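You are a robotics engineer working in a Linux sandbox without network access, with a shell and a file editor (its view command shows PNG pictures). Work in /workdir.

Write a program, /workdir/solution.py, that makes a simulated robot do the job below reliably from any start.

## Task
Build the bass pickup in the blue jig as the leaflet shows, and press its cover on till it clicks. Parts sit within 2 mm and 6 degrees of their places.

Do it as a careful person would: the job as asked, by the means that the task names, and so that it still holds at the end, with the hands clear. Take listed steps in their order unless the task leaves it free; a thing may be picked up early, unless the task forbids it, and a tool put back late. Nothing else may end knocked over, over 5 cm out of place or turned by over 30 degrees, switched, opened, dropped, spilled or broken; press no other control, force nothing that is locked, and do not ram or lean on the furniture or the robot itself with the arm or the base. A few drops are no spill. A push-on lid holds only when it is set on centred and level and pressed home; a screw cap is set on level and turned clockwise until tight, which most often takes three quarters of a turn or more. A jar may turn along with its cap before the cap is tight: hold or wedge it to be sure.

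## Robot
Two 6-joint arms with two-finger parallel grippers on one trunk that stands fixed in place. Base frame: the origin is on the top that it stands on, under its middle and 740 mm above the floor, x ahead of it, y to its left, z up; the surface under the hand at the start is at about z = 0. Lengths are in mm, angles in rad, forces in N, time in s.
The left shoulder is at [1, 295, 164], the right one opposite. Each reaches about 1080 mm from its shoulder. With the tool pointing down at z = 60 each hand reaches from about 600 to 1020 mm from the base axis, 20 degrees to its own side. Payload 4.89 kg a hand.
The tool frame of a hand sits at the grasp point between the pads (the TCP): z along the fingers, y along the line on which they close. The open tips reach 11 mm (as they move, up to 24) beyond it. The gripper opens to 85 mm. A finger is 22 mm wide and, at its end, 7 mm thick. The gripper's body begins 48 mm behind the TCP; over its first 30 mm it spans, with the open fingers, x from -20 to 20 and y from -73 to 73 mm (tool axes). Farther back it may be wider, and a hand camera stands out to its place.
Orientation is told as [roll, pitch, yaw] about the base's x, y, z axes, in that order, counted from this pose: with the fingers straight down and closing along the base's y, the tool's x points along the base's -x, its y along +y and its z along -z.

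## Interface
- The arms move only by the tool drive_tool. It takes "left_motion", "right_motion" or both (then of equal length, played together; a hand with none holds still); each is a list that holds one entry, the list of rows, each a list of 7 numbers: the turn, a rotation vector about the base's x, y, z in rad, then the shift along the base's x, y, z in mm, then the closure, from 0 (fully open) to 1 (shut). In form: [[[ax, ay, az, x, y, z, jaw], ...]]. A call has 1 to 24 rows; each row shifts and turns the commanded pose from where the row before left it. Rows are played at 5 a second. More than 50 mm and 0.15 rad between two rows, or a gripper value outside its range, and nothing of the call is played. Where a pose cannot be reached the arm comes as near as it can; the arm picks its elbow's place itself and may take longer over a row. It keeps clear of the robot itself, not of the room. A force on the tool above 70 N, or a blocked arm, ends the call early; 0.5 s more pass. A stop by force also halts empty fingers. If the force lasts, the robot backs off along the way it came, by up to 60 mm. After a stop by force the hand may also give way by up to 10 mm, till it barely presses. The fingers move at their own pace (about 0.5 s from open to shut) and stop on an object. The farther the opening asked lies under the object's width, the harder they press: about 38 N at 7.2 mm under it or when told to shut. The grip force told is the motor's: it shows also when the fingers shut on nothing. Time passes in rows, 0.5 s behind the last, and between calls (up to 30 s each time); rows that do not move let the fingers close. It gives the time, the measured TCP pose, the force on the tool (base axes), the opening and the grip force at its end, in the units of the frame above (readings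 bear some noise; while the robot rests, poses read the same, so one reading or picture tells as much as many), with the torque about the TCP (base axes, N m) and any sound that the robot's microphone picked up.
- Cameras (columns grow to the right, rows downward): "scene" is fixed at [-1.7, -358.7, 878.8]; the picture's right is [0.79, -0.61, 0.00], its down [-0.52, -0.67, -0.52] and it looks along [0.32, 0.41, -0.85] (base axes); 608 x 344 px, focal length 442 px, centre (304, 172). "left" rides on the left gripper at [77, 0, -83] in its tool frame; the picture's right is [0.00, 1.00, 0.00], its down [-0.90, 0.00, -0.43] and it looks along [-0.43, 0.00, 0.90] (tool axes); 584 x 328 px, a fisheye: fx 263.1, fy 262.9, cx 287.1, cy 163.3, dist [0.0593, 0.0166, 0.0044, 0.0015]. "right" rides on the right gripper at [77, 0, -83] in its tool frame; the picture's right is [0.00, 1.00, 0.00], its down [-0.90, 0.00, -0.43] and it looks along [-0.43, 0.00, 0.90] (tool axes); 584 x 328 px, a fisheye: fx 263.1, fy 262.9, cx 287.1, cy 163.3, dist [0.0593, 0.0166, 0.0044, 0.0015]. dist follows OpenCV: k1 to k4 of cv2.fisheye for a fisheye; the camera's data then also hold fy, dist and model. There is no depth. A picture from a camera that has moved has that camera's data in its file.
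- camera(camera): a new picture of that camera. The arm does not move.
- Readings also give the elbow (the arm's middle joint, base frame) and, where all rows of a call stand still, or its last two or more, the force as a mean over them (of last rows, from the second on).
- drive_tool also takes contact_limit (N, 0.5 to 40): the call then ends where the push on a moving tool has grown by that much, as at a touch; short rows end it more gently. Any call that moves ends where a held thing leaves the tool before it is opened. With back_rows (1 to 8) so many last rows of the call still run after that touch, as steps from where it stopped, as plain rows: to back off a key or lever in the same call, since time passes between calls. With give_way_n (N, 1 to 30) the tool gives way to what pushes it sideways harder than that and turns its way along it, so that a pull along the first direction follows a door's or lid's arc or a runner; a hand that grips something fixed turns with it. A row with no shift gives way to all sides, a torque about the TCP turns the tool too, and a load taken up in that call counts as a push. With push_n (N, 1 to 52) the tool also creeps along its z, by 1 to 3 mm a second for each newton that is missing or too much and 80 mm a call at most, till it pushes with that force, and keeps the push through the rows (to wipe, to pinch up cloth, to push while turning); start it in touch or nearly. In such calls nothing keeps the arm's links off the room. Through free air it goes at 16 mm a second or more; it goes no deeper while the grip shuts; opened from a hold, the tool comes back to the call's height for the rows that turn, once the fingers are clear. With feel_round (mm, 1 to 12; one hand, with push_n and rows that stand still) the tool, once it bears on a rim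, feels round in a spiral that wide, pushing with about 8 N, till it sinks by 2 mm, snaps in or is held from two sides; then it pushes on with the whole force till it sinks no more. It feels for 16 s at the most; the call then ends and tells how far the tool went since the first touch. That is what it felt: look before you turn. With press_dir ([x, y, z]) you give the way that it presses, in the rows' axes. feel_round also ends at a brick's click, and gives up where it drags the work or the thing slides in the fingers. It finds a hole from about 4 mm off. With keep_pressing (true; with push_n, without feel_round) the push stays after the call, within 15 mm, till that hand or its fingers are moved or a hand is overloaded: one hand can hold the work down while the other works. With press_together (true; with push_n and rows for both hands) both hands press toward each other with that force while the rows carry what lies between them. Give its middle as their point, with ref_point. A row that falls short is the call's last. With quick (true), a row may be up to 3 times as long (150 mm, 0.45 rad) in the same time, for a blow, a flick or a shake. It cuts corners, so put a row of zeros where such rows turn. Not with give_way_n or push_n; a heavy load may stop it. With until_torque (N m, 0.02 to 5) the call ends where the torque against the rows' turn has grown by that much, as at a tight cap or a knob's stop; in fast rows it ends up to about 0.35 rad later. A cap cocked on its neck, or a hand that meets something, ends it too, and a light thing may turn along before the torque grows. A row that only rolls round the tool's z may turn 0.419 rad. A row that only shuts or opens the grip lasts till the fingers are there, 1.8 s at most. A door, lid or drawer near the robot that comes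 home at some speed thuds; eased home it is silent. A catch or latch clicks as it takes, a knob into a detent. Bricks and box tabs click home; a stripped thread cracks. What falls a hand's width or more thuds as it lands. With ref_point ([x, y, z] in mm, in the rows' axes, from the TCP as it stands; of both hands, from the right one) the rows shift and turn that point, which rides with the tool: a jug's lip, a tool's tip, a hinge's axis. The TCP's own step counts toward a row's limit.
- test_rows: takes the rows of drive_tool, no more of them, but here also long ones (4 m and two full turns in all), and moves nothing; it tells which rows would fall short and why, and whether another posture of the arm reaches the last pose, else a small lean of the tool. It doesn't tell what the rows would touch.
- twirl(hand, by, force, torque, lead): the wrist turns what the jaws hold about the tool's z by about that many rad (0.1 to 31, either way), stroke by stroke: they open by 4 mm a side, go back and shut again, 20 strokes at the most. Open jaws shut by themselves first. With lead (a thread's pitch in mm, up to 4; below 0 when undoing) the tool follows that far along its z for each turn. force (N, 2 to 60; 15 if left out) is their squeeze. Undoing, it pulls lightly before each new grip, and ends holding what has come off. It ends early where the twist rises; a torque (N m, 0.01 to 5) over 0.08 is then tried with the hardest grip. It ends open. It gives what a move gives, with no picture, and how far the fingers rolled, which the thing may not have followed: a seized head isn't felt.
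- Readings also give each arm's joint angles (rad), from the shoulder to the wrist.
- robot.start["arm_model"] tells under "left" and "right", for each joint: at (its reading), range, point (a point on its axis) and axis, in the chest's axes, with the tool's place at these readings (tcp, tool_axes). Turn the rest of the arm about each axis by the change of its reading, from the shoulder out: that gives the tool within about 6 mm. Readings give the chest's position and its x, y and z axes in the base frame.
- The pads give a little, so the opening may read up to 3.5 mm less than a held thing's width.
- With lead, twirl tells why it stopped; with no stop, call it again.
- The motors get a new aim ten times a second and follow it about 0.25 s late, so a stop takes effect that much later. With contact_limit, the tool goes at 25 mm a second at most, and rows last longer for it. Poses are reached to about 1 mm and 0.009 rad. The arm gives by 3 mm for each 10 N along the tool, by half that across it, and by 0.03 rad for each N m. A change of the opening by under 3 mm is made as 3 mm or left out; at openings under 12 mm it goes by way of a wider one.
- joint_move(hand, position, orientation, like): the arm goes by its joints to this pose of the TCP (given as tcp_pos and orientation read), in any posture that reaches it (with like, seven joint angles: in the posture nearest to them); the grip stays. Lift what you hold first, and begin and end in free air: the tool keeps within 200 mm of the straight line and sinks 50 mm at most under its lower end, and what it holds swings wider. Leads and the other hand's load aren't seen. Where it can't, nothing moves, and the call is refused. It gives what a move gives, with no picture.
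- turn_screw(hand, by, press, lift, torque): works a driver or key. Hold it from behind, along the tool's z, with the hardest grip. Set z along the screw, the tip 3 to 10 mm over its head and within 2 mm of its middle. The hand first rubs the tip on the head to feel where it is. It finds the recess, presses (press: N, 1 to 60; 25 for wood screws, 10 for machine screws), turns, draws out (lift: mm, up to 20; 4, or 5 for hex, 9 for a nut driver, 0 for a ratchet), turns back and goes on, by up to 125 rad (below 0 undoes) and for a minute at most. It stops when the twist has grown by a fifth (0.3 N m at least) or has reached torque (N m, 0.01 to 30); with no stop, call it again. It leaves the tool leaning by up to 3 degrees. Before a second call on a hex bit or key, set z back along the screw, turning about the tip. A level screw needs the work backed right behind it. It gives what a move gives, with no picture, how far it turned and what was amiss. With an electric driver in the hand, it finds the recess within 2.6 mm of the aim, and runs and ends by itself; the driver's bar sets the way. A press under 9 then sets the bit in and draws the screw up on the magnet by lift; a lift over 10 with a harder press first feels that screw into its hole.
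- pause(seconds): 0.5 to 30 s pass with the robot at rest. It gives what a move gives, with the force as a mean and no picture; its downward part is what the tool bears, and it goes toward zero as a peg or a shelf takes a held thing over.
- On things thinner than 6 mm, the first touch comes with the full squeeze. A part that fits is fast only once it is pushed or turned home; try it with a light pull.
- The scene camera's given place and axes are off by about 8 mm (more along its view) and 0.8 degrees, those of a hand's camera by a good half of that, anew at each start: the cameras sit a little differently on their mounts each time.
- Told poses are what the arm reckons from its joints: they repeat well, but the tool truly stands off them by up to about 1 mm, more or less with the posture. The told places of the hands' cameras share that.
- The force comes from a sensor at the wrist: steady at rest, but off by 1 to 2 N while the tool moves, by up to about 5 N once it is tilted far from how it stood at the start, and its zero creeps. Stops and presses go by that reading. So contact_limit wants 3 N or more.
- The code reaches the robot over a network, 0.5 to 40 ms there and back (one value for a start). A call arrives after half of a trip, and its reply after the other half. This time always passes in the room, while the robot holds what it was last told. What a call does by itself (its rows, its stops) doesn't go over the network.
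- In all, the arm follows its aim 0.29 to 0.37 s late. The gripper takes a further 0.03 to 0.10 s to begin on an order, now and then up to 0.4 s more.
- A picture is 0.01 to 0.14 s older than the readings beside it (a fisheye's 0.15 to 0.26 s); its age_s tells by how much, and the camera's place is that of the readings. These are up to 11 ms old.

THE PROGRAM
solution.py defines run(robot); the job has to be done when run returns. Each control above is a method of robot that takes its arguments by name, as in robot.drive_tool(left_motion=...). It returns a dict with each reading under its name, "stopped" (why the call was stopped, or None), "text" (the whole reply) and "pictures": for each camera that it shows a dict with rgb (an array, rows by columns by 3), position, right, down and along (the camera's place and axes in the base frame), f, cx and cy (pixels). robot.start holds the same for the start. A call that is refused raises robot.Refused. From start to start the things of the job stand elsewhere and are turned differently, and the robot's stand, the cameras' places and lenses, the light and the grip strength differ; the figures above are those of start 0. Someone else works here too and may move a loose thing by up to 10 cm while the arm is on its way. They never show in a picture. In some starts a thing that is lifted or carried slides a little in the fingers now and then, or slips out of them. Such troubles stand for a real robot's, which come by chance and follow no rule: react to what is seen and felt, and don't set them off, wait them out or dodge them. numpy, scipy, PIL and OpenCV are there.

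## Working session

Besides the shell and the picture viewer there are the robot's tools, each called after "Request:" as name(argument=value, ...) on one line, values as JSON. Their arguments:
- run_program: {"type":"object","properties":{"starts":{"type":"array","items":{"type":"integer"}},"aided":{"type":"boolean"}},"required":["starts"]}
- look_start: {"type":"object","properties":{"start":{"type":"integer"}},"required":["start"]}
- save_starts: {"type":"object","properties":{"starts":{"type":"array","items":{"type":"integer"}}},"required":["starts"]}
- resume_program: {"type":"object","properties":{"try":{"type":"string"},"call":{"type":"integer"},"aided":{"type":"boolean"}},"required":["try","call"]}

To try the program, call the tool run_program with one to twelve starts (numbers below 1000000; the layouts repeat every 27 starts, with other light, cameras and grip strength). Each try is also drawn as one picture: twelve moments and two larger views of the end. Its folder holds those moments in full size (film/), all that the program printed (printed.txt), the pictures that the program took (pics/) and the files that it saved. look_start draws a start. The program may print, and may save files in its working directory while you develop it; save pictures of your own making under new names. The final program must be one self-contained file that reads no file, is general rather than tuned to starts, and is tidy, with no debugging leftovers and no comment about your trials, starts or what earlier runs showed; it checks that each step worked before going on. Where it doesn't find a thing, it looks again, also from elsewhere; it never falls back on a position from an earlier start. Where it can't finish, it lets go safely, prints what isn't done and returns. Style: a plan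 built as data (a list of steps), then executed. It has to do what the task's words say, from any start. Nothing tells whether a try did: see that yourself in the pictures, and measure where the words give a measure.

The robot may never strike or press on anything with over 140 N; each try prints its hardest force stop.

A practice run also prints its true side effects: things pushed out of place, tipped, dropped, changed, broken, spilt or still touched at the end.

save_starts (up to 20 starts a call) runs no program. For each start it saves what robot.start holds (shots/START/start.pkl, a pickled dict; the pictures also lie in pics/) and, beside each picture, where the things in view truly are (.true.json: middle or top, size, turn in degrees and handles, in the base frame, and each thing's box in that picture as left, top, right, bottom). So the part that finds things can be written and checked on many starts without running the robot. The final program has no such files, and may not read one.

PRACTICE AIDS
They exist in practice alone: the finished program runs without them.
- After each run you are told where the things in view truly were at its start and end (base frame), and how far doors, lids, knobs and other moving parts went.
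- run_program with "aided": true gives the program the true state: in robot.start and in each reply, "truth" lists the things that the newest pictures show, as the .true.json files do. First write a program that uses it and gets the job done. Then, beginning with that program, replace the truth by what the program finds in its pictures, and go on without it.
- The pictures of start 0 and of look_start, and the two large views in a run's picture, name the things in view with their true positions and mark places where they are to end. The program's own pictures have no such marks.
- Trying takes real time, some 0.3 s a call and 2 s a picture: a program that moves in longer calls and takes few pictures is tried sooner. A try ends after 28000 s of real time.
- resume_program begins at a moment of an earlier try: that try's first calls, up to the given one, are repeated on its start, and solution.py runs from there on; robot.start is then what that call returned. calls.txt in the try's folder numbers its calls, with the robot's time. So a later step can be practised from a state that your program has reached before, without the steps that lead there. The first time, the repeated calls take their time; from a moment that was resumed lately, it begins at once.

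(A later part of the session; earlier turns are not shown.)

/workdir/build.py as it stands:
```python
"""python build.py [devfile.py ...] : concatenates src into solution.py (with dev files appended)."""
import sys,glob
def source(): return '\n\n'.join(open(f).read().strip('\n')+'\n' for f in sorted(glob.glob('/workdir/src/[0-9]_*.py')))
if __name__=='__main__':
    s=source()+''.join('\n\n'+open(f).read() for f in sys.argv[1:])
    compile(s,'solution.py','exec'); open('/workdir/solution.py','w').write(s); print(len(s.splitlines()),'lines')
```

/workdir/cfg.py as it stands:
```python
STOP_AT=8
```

```bash
cd /workdir && wc -l src/*.py dev.py cfg.py build.py && cat src/1_shapes.py src/2_vision.py
```

```text
  292 src/1_shapes.py
  347 src/2_vision.py
  242 src/3_motion.py
  217 src/4_finding.py
   60 src/5_grips.py
  318 src/6_job.py
   23 src/7_plan.py
  102 dev.py
    1 cfg.py
    6 build.py
 1608 total
"""Build the bass pickup in its blue jig, in the order of the leaflet, and click its cover on.

Parts are found by fitting their drawings to the edges in the hand cameras' pictures. PLAN, at the
end of this file, lists the steps; each is carried out and checked before the next one begins.

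Lengths are in mm and angles in rad. A frame is a 4 x 4 matrix; a pose is the six numbers x, y, z,
roll, pitch, yaw. A part's frame lies in the middle of its underside, x along it and z up. A hand's
frame lies at the TCP with z up the fingers, y along their closing line and the camera toward -x.
"""
import copy
import itertools
from collections import namedtuple
from dataclasses import dataclass

import cv2
import numpy as np
from numpy.linalg import inv, norm
from scipy import ndimage
from scipy.spatial.transform import Rotation


class Trouble(Exception):
    """Something did not work out; the step that met it may look again and retry."""


# ---------------------------------------------------------------- frames

def frame(x=0.0, y=0.0, z=0.0, roll=0.0, pitch=0.0, yaw=0.0):
    result = np.eye(4)
    result[:3, :3] = Rotation.from_euler("xyz", [roll, pitch, yaw]).as_matrix()
    result[:3, 3] = x, y, z
    return result


def wrap(angle, period=2 * np.pi):
    return (angle + period / 2) % period - period / 2


def pose_of(matrix, near_yaw=0.0):
    roll, pitch, yaw = Rotation.from_matrix(matrix[:3, :3]).as_euler("xyz")
    return np.r_[matrix[:3, 3], roll, pitch, near_yaw + wrap(yaw - near_yaw)]


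def yaw_of(matrix):
    return np.arctan2(matrix[1, 0], matrix[0, 0])


def tilt_of(matrix):
    return np.arccos(np.clip(matrix[2, 2], -1, 1))


def apply(matrix, points):
    """Points (n, 3) carried by one frame or by a stack of frames."""
    return np.asarray(points, float) @ np.swapaxes(matrix[..., :3, :3], -1, -2) + matrix[..., None, :3, 3]


def spot(matrix, point):
    return apply(matrix, [point])[0]


def nudge(step):
    """The frame (or stack of frames) of a shift and a rotation vector."""
    step = np.asarray(step, float)
    result = np.zeros(step.shape[:-1] + (4, 4))
    result[..., :3, :3] = Rotation.from_rotvec(step[..., 3:]).as_matrix()
    result[..., :3, 3] = step[..., :3]
    result[..., 3, 3] = 1
    return result


def step_between(first, second):
    """The shift and rotation vector that lead from one frame to another, in the first one's axes."""
    change = inv(first) @ second
    return np.r_[change[:3, 3], Rotation.from_matrix(change[:3, :3]).as_rotvec()]


def unit(vectors):
    return vectors / (norm(vectors, axis=-1, keepdims=True) + 1e-12)


def raised(pose, by):
    return pose + [0, 0, by, 0, 0, 0]


# ---------------------------------------------------------------- drawings of the things

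TRAY_TOP, RACK_TOP, BLOCK_TOP = 8.0, 12.5, 15.0
PAD_TOP, PLATE_THICK, SPACER_THICK, COIL_THICK, COVER_HIGH = 26.0, 1.6, 6.0, 13.0, 22.0
PIN_X, PIN_TOP, ROW_Y, POLE_PITCH = 51.0, 20.5, 12.5, 18.0
POLE_RADIUS, POLE_LONG, POLE_BEVEL = 4.75, 19.0, 0.7
POLE_XS = POLE_PITCH * np.arange(-2, 3)
SIDES = (-1, 1)
RACK_HOLES = np.array([(x, -205 + 32 * k) for x in (-105, -65) for k in range(-2, 3)], float)


def box(x, y, z):
    """A box from its three spans, each a pair of ends or half a width."""
    return np.array([(-span, span) if np.isscalar(span) else sorted(span) for span in (x, y, z)], float).T


def line(start, end, spacing=2.5, trim=1.5):
    """Samples of a straight edge: rows of a point and the edge's direction."""
    start, end = np.array(start, float), np.array(end, float)
    length = norm(end - start)
    along = (end - start) / length
    steps = np.linspace(trim, length - trim, max(2, round(length / spacing)))
    return np.hstack([start + steps[:, None] * along, np.tile(along, (len(steps), 1))])


def rim(solid, z, spacing=2.5, trim=1.5):
    (x0, y0, _), (x1, y1, _) = solid
    corners = [(x0, y0, z), (x1, y0, z), (x1, y1, z), (x0, y1, z)]
    return np.vstack([line(corners[k - 1], corners[k], spacing, trim) for k in range(4)])


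def ring(x, y, z, radius, count, arc=(0, 2 * np.pi)):
    turn = arc[0] + (np.arange(count) + 0.5) * (arc[1] - arc[0]) / count
    return np.c_[x + radius * np.cos(turn), y + radius * np.sin(turn), np.full(count, z),
                 -np.sin(turn), np.cos(turn), np.zeros(count)]


@dataclass(eq=False)
class Shape:
    name: str
    boxes: list             # what it fills, to tell what it hides and what would touch it
    edges: list = ()        # samples of the edges that show in a picture
    face: list = ()         # lines on its top that show its own colour
    round: bool = False     # a cylinder about z, whose edges are drawn as seen from +x and above

    def __post_init__(self):
        self.boxes = np.array(self.boxes)
        self.edges = np.vstack(self.edges) if len(self.edges) else np.zeros((0, 6))
        self.face = np.vstack(self.face)[:, :3] if len(self.face) else np.zeros((0, 3))
        self.low, self.high = self.boxes[:, 0].min(0), self.boxes[:, 1].max(0)


def draw_jig():
    base, pad = box(85, 50, (0, 20)), box(50.2, 18.9, (20, PAD_TOP))
    boxes, edges = [base, pad], [rim(base, 20, 3.5, 3), rim(base, 0, 5, 3), rim(pad, PAD_TOP, 4)]
    for end in SIDES:
        boxes.append(box((63.5 * end, 68.2 * end), 34.9, (20, 32)))
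        edges += [line((63.5 * end, -30.2, z), (63.5 * end, 30.2, z)) for z in (20, 32)]
        edges.append(line((68.2 * end, -34.9, 32), (68.2 * end, 34.9, 32), 4))
        for side in SIDES:
            boxes.append(box((40.6 * end, 63.5 * end), (30.2 * side, 34.9 * side), (20, 32)))
            edges += [line((40.6 * end, y * side, z), (63.5 * end, y * side, z), 3)
                      for y in (30.2, 34.9) for z in (20, 32)]
    return Shape("jig", boxes, edges, [rim(box(77, 43, 0), 20, 12)])


def draw_plate():
    sheet = box(62, 29, (0, PLATE_THICK))
    pins = [box(PIN_X * end + np.array([-1.3, 1.3]), ROW_Y * side + np.array([-1.3, 1.3]), (0, PIN_TOP))
            for end in SIDES for side in SIDES]
    return Shape("baseplate", [sheet] + pins, [rim(sheet, PLATE_THICK, 2, 3)],
                 [rim(box(42, y, 0), PLATE_THICK, 8) for y in (8, 22)])


def draw_spacer():
    top = SPACER_THICK
    whole, slot = box(57, 12, (0, top)), box(44.6, 6.5, (0, top))
    boxes = [box(57, (6.5 * side, 12 * side), (0, top)) for side in SIDES]
    boxes += [box((44.6 * end, 57 * end), 12, (0, top)) for end in SIDES]
    edges = [rim(whole, top), rim(whole, 0, 4), rim(slot, top), rim(slot, 0, 4)]
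    edges += [ring(PIN_X * end, 0, top, 1.85, 10) for end in SIDES]
    return Shape("spacer", boxes, edges, [rim(box(47, 9.2, 0), top, 5)])


def draw_magnet():
    bar = box(44, 6, (0, SPACER_THICK))
    return Shape("magnet", [bar], [rim(bar, SPACER_THICK, 1.7)], [rim(box(40, 2, 0), SPACER_THICK, 5)])


def draw_coil():
    top = COIL_THICK
    whole = box(57, 12, (0, top))
    edges = [rim(whole, top)] + [ring(x, 0, top, 4.96, 16) for x in POLE_XS]
    edges += [ring(PIN_X * end, 0, top, 1.66, 8) for end in SIDES]
    return Shape("coil", [whole], edges, [rim(box(46, 8.5, 0), top, 5)])


def draw_cover():
    whole = box(61.2, 28.3, (0, COVER_HIGH))
    edges = [rim(whole, COVER_HIGH), rim(whole, 0, 4)]
    edges += [ring(x, ROW_Y * side, COVER_HIGH, 5.6, 12) for x in POLE_XS for side in SIDES]
    return Shape("cover", [whole], edges, [rim(box(50, y, 0), COVER_HIGH, 8) for y in (2, 23)])


def draw_pole():
    """Unlike the other parts, a pole piece has its frame in its very middle."""
    half, radius, bevel = POLE_LONG / 2, POLE_RADIUS, POLE_BEVEL
    edges = [ring(0, 0, half - bevel / 2, radius - bevel / 2, 20),
             ring(0, 0, bevel / 2 - half, radius - bevel / 2, 8, (-1.3, 1.3))]
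    edges += [line((0, radius * side, -half), (0, radius * side, half), 2.2, 2) for side in SIDES]
    return Shape("pole piece", [box(radius, radius, half)], edges, [ring(0, 0, half, 2, 6)], round=True)


def draw_trays():
    """Both trays, in the bench's frame: midway between them, x away from the robot."""
    trays = [box(135, (120 * side, 290 * side), (-1, TRAY_TOP)) for side in SIDES]
    rack = box((-122, -48), (-284, -126), (0, RACK_TOP))
    edges = [rim(tray, z, 6, 4) for tray in trays for z in (0, TRAY_TOP)]
    edges += [rim(rack, z, 6, 4) for z in (TRAY_TOP, RACK_TOP)]
    edges += [ring(x, y, RACK_TOP, 5.0, 12) for x, y in RACK_HOLES]
    return Shape("trays", trays + [rack], edges)


JIG, PLATE, SPACER, MAGNET = draw_jig(), draw_plate(), draw_spacer(), draw_magnet()
COIL, COVER, POLE, TRAYS = draw_coil(), draw_cover(), draw_pole(), draw_trays()

# What stands round the trays, in the bench's frame: the wall, its shelf, the cabinet, the leaflet.
FURNITURE = Shape("furniture", [box((385, 500), 1200, (0, 1200)), box((140, 500), 1200, (545, 640)),
                                box((-600, 115), (-1200, -690), (0, 290))])
LEAFLET = Shape("leaflet", [box((0, 200), 214, (0, 320))])
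LEAFLET_FRAME = frame(x=132, pitch=0.5)
BENCH_TOP = Shape("bench", [box(2000, 2000, (-50, 0))])
TRUNK = Shape("trunk", [box((-100, 70), 50, (0, 135))])
ARM_FOOT = Shape("arm's foot", [box(x, y, (0, 90)) for x, y in ((76, 30), (58, 58), (30, 76))])


@dataclass(eq=False)
class Thing:
    shape: Shape
    frame: np.ndarray

    @property
    def position(self):
        return self.frame[:3, 3]


def tip_reach(opening):
    """How far the finger tips stand beyond the TCP."""
    return np.interp(opening, [17, 25, 34, 51, 68, 85], [24.4, 24.2, 23.4, 20.9, 16.8, 11.0])


def finger_boxes(opening):
    half, tip = opening / 2, -tip_reach(opening)
    sections = [(11, (half, half + 7.2), (tip, tip + 38)),
                (8, (half + 7, half + 11), (tip + 10, tip + 38)),
                (8, (half + 7, half + 16), (tip + 24, tip + 38)),
                (20, (max(half - 10, 0), half + 24), (tip + 38, tip + 52)),
                (20, (0, half + 36), (tip + 52, 60))]
    return [box(x, np.array(y) * side, z) for x, y, z in sections for side in SIDES]


def hand_skin(opening):
    """Points on a hand, its camera and its wrist."""
    fingers = finger_boxes(opening)
    body = [box(20, 64 + opening / 9, (48, 90)), box(40, 42, (78, 150)), box((-104, -40), 24, (70, 120))]
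    return np.vstack([skin(fingers[:2], 4), skin(fingers[2:6], 7), skin(fingers[6:] + body, 14),
                      skin([box(42, 42, (150, 280))], 30)])


def skin(boxes, spacing):
    """Points spread over the faces of boxes."""
    points = []
    for low, high in boxes:
        ticks = [np.linspace(a, b, int(np.ceil((b - a) / spacing)) + 1) for a, b in zip(low, high)]
        grid = np.stack(np.meshgrid(*ticks), -1).reshape(-1, 3)
        points.append(grid[((grid == low) | (grid == high)).any(1)])
    return np.vstack(points)


def gaps(points, things, limit=30.0):
    """For each point the distance to the nearest thing, below zero inside one, `limit` at most."""
    result = np.full(len(points), limit)
    for thing in things:
        local = apply(inv(thing.frame), points)
        near = np.flatnonzero(((local > thing.shape.low - limit) & (local < thing.shape.high + limit)).all(1))
        if len(near):
            low, high = thing.shape.boxes[:, 0], thing.shape.boxes[:, 1]
            out = np.maximum(low - local[near, None], local[near, None] - high)
            distance = norm(np.maximum(out, 0), axis=2) + np.minimum(out.max(2), 0)
            result[near] = np.minimum(result[near], distance.min(1))
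    return result


def hidden(points, eye, things):
    """Which points lie behind one of the things, seen from the eye."""
    result = np.zeros(len(points), bool)
    for thing in things:
        back = inv(thing.frame)
        start = apply(back, points)[:, None]
        way = spot(back, eye) - start
        way[abs(way) < 1e-9] = 1e-9
        first = (thing.shape.boxes[:, 0] + 0.2 - start) / way
        second = (thing.shape.boxes[:, 1] - 0.2 - start) / way
        enter, leave = np.minimum(first, second).max(2), np.maximum(first, second).min(2)
        result |= ((enter < leave) & (leave > 0) & (enter < 1)).any(1)
    return result


# ---------------------------------------------------------------- pictures

def camera_frame(picture):
    result = np.eye(4)
    axes = np.array([picture["right"], picture["down"], picture["along"]], float).T
    result[:3, :3] = Rotation.from_matrix(axes).as_matrix()
    result[:3, 3] = picture["position"]
    return result


class View:
    """A picture with its lens, its place and the hand that shows in it."""

    def __init__(self, picture, arm=None, opening=85.0):
        self.rgb = np.asarray(picture["rgb"], np.float32)
        self.focal = np.array([picture["f"], picture.get("fy", picture["f"])])
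        self.centre = np.array([picture["cx"], picture["cy"]])
        self.bend = np.array(picture["dist"]) if picture.get("model") == "fisheye" else None
        self.told, self.arm, self.fingers = camera_frame(picture), arm, []
        self.slack = np.eye(4)
        self.edge_maps = {}
        if arm is not None:
            self.hand = self.told @ inv(arm.camera)
            grown = np.array(finger_boxes(opening)) + np.array([-1.0, 1.0])[:, None] * [1.2, 0.3, 1.2]
            self.fingers = [Thing(Shape("fingers", grown), self.hand)]

    @property
    def frame(self):
        return self.told if self.arm is None else self.told @ self.arm.mount @ self.slack
< truncated lines 346-373 >
...e(self.project(points)) & ~hidden(points, self.eye, [*things, *self.fingers])

    def sample(self, pixels, image=None, how=cv2.INTER_LINEAR):
        """The picture's values at a table of pixels."""
        return cv2.remap(self.rgb if image is None else image, pixels.astype(np.float32), None, how,
                         borderMode=cv2.BORDER_REPLICATE)

    def edge_map(self, blur):
        if blur not in self.edge_maps:
            self.edge_maps[blur] = cv2.GaussianBlur(self.edge_map(0), (0, 0), blur) if blur else edge_map(self.rgb)
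        return self.edge_maps[blur]

    def redness(self):
        red, green, blue = np.moveaxis(np.log(cv2.GaussianBlur(self.rgb, (0, 0), 1) + 8), 2, 0)
        return (red - green > 0.45) & (green - blue < 0.4 * (red - green))

    def without(self, trays, things):
        """The same picture, blind to the edges that the trays, other things and the cloth explain."""
        blind = cv2.morphologyEx(self.redness().astype(np.uint8), cv2.MORPH_OPEN, np.ones((5, 5)))
        for thing in [*things, *self.fingers]:
            for solid in thing.shape.boxes:
                pixels = self.project(apply(thing.frame, skin([solid], 15)))
                cv2.fillConvexPoly(blind, cv2.convexHull(pixels.round().astype(np.int32)), 1)
        _, pixels, normals = trace(self, trays.frame, visible_edges(trays, self, ())[0])
        known = np.zeros(blind.shape + (2,), np.float32)
        for pixel, normal in zip(pixels, normals):
            ends = [tuple(int(16 * v) for v in pixel + 4 * side * normal[::-1] * [-1, 1]) for side in SIDES]
            cv2.line(known, *ends, (normal[0] ** 2 - normal[1] ** 2, 2 * normal[0] * normal[1]), 3, shift=4)
        edges = self.edge_map(0) * (1 - cv2.dilate(blind, np.ones((4, 4))))[..., None]
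        result = copy.copy(self)
        result.edge_maps = {0: edges * ((unit(edges) * known).sum(2, keepdims=True) < 0.7)}
        return result


def edge_map(rgb):
    """For each pixel an edge's doubled direction, of length 1 for a clear edge and 0 for none."""
    image = cv2.GaussianBlur(np.log(rgb + 25), (0, 0), 0.8)
    across, down = (cv2.Sobel(image, -1, dx, 1 - dx, scale=1 / 8) for dx in (1, 0))
    doubled = np.dstack([(across ** 2 - down ** 2).sum(2), 2 * (across * down).sum(2)])
    return doubled / (norm(doubled, axis=2, keepdims=True) + 0.035 ** 2)


def facing(shape, frames, eye):
    """The frames of a round shape turned about its axis, and end for end, to face the eye."""
    if not shape.round:
        return frames
    toward = eye - frames[..., :3, 3]
    axis = frames[..., :3, 2] * np.sign((frames[..., :3, 2] * toward).sum(-1, keepdims=True))
    side = unit(np.cross(axis, toward))
    result = frames.copy()
    result[..., :3, :3] = np.stack([np.cross(side, axis), side, axis], -1)
    return result


def trace(view, frames, edges):
    """Edge samples as points in space, as pixels and as unit normals in the picture."""
    points = apply(frames, edges[:, :3])
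    pixels = view.project(points)
    along = unit(view.project(apply(frames, edges[:, :3] + 0.1 * edges[:, 3:])) - pixels)
    return points, pixels, along[..., ::-1] * [-1, 1]


def visible_edges(thing, view, others):
    place = facing(thing.shape, thing.frame, view.eye)
    screens = [other for other in others if other is not thing] + ([] if thing.shape.round else [thing])
    return thing.shape.edges[view.shows(apply(place, thing.shape.edges[:, :3]), screens)], place


def find_edges(view, pixels, normals, reach):
    """How far along each normal the picture's edge lies, and how clear it is (0 to 1)."""
    offsets = np.arange(-reach - 1, reach + 1.01, 0.25)
    along = normals[:, ::-1] * [-1, 1]
    profile = np.mean([view.sample((pixels + side * along)[:, None] + normals[:, None] * offsets[:, None],
                                   how=cv2.INTER_CUBIC) for side in (-1.2, 0, 1.2)], 0)
    slope, offsets = norm(profile[:, 6:] - profile[:, :-6], axis=2) / 1.5, offsets[3:-3]
    peaks = (slope[:, 1:-1] >= slope[:, :-2]) & (slope[:, 1:-1] > slope[:, 2:])
    merit = peaks * slope[:, 1:-1] * np.exp(-0.5 * (offsets[1:-1] / reach) ** 2)
    best, rows = merit.argmax(1) + 1, np.arange(len(pixels))
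    before, top, after = (slope[rows, best + k] for k in (-1, 0, 1))
    fine = np.clip(0.5 * (before - after) / np.minimum(before - 2 * top + after, -1e-6), -1, 1)
    level = top / (norm(profile[rows, best + 3], axis=1) + 60)
    return offsets[best] + 0.25 * fine, np.clip((level - 0.015) / 0.035, 0, 1) * (merit.max(1) > 0)


def crowded(pixels, normals, all_pixels, all_normals):
    """Which samples have a parallel edge so near that the two blur into one."""
    apart = all_pixels[None] - pixels[:, None]
    across = abs((apart * normals[:, None]).sum(2))
    parallel = abs(normals @ all_normals.T) > 0.96
    return (parallel & (across > 0.5) & (across < 2.4) & (norm(apart, axis=2) < 7)).any(1)


def measure(group, view, others, reach):
    """Compare the drawings of things with a picture: points, their misses in pixels, weights and
    the change of each miss with a shift of its point."""
    traced = []
    for thing in group:
        edges, place = visible_edges(thing, view, [*group, *others])
        traced.append(trace(view, place, edges))
    points, pixels, normals = (np.vstack(column) for column in zip(*traced))
    if not len(points):
        return points, np.zeros(0), np.zeros(0), points
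    miss, weight = find_edges(view, pixels, normals, reach)
    weight = weight * np.where(crowded(pixels, normals, pixels, normals), 0.3, 1)
    slopes = np.stack([((view.project(points + 0.01 * axis) - pixels) * normals).sum(1) / 0.01
                       for axis in np.eye(3)], 1)
    return points, miss, weight, slopes


def levers(place, points, slopes):
    """How the misses change as the points are nudged in the axes of a frame."""
    return np.hstack([slopes @ place[:3, :3], np.cross(points - place[:3, 3], slopes) @ place[:3, :3]])


def trust(miss, weight, reach):
    return weight / (1 + (miss / max(0.4, reach / 4)) ** 2)


def fit(group, views, spread, others=(), reaches=(2.5, 2, 1.5, 1.25, 1.25), expected=None):
    """Move things, as one piece, onto the edges in the pictures. `spread` tells how far the first
    may lie from where it is expected, along and about its own axes."""
    lead = group[0]
    expected = lead.frame if expected is None else expected
    stiffness = 1 / np.array(spread, float) ** 2
    for reach in reaches:
        matrix, vector = np.diag(stiffness), stiffness * step_between(lead.frame, expected)
        for view in views:
            points, miss, weight, slopes = measure(group, view, others, reach)
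            rows = levers(lead.frame, points, slopes)
            weighted = rows.T * trust(miss, weight, reach)
            matrix, vector = matrix + weighted @ rows, vector + weighted @ miss
        shift(group, lead.frame @ nudge(np.linalg.solve(matrix, vector)))


def shift(group, new_frame):
    """Put the first thing of a group at a new frame and take the others along."""
    change = new_frame @ inv(group[0].frame)
    for thing in group:
        thing.frame = change @ thing.frame


def agreement(thing, views, others=()):
    """The share of a thing's visible edges that the pictures bear out, on its poorer way:
    lengthwise or crosswise."""
    found, count = np.zeros(2), np.zeros(2)
    for view in views:
        edges, place = visible_edges(thing, view, others)
        if len(edges):
            _, pixels, normals = trace(view, place, edges)
            miss, weight = find_edges(view, pixels, normals, 1.5)
            parallel = edge_support(view, pixels[None], normals[None], 0)[0] > 0.1
            found += ((abs(miss) < 1.0) * np.minimum(2 * weight, 1) * parallel) @ edges[:, 3:5] ** 2
            count += (edges[:, 3:5] ** 2).sum(0)
    return (found / np.maximum(count, 0.25 * (thing.shape.edges[:, 3:5] ** 2).sum(0))).min()


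def edge_support(view, pixels, normals, blur):
    doubled = view.sample(pixels, view.edge_map(blur))
    return (doubled[..., 0] * (normals[..., 0] ** 2 - normals[..., 1] ** 2)
            + doubled[..., 1] * 2 * normals[..., 0] * normals[..., 1])


def support(thing, frames, views, others, blur, most=120):
    """For each of many frames near a thing's own, how well its edges would lie on the pictures'."""
    total = np.zeros(len(frames))
    for view in views:
        edges, _ = visible_edges(thing, view, others)
        if len(edges):
            picked = edges[np.linspace(0, len(edges) - 1, min(most, len(edges))).astype(int)]
            _, pixels, normals = trace(view, facing(thing.shape, frames, view.eye), picked)
            total += edge_support(view, pixels, normals, blur).mean(1) * len(edges)
    return total


def home_in(thing, views, spread, others=(), rounds=4, tries=700):
    """Search round a thing's frame, ever more narrowly, for the one that the pictures support best."""
    random = np.random.default_rng(0)
    spread = np.array(spread, float)
    middle, scatter = np.zeros(6), np.diag(spread ** 2)
    for blur in np.geomspace(2.0, 0.7, rounds).round(1):
        steps = random.multivariate_normal(middle, scatter, tries)
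        steps[0] = middle
        merit = support(thing, thing.frame @ nudge(steps), views, others, blur)
        best = steps[np.argsort(-merit)[:tries // 35]]
        middle = best[0]
        scatter = (best - middle).T @ (best - middle) / len(best) + np.diag((0.04 * spread) ** 2)
    thing.frame = thing.frame @ nudge(middle)


def calibrate(arm, views, targets, others, reaches):
    """Find how the camera truly sits on its mount, from views of things that stand on the bench."""
    stiffness = 1 / np.r_[[8, 8, 8, 0.02, 0.02, 0.02], np.tile([20, 20, 0.01, 1e-5, 1e-5, 0.1], len(targets)),
                          np.tile([0.3, 0.3, 0.3, 0.0012, 0.0012, 0.0012], len(views))] ** 2
    for reach in reaches:
        state = np.concatenate([step_between(np.eye(4), arm.mount), np.zeros(6 * len(targets))]
                               + [step_between(np.eye(4), view.slack) for view in views])
        matrix, vector = np.diag(stiffness), -stiffness * state
        for (k, view), (j, target) in itertools.product(enumerate(views), enumerate(targets)):
            points, miss, weight, slopes = measure([target], view, [*targets, *others], reach)
            rows = np.zeros((len(points), len(state) // 6, 6))
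            rows[:, 0] = -levers(view.frame, points, slopes)
            rows[:, 1 + j] = levers(target.frame, points, slopes)
            rows[:, 1 + len(targets) + k] = rows[:, 0] * (reach <= 4)
            rows = rows.reshape(len(points), len(state))
            weighted = rows.T * trust(miss, weight, reach)
            matrix, vector = matrix + weighted @ rows, vector + weighted @ miss
        steps = iter(nudge(np.linalg.solve(matrix, vector).reshape(-1, 6)))
        arm.mount = arm.mount @ next(steps)
        for target in targets:
            target.frame = target.frame @ next(steps)
        for view in views:
            view.slack = view.slack @ next(steps)


class Chart:
    """A level grid, onto which pictures are laid to search them at a true scale."""

    def __init__(self, middle, half, cell):
        self.xs, self.ys = (np.arange(-h, h + cell / 2, cell) + m for m, h in zip(middle, half))
        self.cell = cell

    def points(self, z):
        x, y = np.meshgrid(self.xs, self.ys, indexing="ij")
        return np.dstack([x, y, np.full(x.shape, float(z))])

    def lay(self, view, z, things=()):
        """The picture as it would look from straight above, and where it tells anything."""
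        points = self.points(z)
        coarse = points[::4, ::4]
        clear = view.shows(coarse.reshape(-1, 3), things).reshape(coarse.shape[:2])
        clear = np.kron(ndimage.binary_erosion(clear, border_value=1), np.ones((4, 4), bool))
        return view.sample(view.project(points), how=cv2.INTER_CUBIC).clip(0, 255), clear[:len(self.xs), :len(self.ys)]

    def stamp(self, points, values, size):
        """A square kernel with values put at level offsets from its middle."""
        half = int(size / self.cell) + 2
        kernel = np.zeros((2 * half + 1, 2 * half + 1), np.float32)
        cells = np.round(points[:, :2] / self.cell).astype(int) + half
        np.add.at(kernel, tuple(cells.T), values)
        return kernel

    def peaks(self, merit, least, apart, most):
        """The cells of the highest separate peaks."""
        tops = (merit == ndimage.maximum_filter(merit, 2 * int(apart / self.cell) + 1)) & (merit > least)
        return sorted(zip(*np.nonzero(tops)), key=lambda cell: -merit[cell])[:most]


def slide(image, kernel):
    return cv2.filter2D(image, -1, kernel, borderType=cv2.BORDER_CONSTANT)


def match_outline(shape, view, chart, foot):
    """The likeliest level frames of a shape in one picture, by its top edges. Those that run
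    crosswise count as much as those that run lengthwise, however few they are."""
    top = np.bincount(np.round(shape.edges[:, 2]).astype(int)).argmax()
    edges = shape.edges[abs(shape.edges[:, 2] - top) < 1]
    weights = (edges[:, 3:5] ** 2 / (edges[:, 3:5] ** 2).sum(0)).mean(1)
    image, clear = chart.lay(view, foot + top)
    doubled = cv2.GaussianBlur(edge_map(image), (0, 0), 1.0) * clear[..., None]
    size, yaws, merits = norm(edges[:, :2], axis=1).max(), np.arange(0, np.pi, 0.06), []
    for yaw in yaws:
        points = apply(frame(yaw=yaw), edges[:, :3])
        turn = 2 * (np.arctan2(edges[:, 4], edges[:, 3]) + yaw)
        merits.append(slide(doubled[..., 0], chart.stamp(points, np.cos(turn) * weights, size))
                      - slide(doubled[..., 1], chart.stamp(points, np.sin(turn) * weights, size)))
    merit, best = np.max(merits, 0), np.argmax(merits, 0)
    return [(merit[i, j], frame(chart.xs[i], chart.ys[j], foot, yaw=yaws[best[i, j]]))
            for i, j in chart.peaks(merit, 0.2, 10, 8)]


def find_trays(views):
    """The bench's frame, roughly, from where the pictures show two wooden trays; else None."""
    chart = Chart((380, 0), (330, 750), 5)
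    wood, seen = 0, 0
    for view in views:
        image, clear = chart.lay(view, TRAY_TOP)
        red, green, blue = np.moveaxis(np.log(image + 5), 2, 0)
        warm = red - blue - np.percentile((red - blue)[clear], 35) if clear.any() else red * 0
        wood = wood + clear * ((warm > 0.35) & (green - blue > 0.45 * (red - blue)))
        seen = seen + clear
    vote = (np.minimum(1.5 * wood / np.maximum(seen, 1), 1) - 0.3 * (seen > 0)).astype(np.float32)
    grid = Chart((0, 0), (160, 315), 5).points(TRAY_TOP - 1).reshape(-1, 3)
    gap = gaps(grid, [Thing(TRAYS, np.eye(4))])
    values = np.where(gap < 0, 1.0, np.where(gap < 25, -1.0, 0.0)) / (gap < 0).sum()
    merit = slide(vote, chart.stamp(grid, values, 320))
    merit[chart.xs < 220] = 0
    for i, j in chart.peaks(merit, 0.25, 100, 1):
        return frame(chart.xs[i], chart.ys[j])
    return None
```

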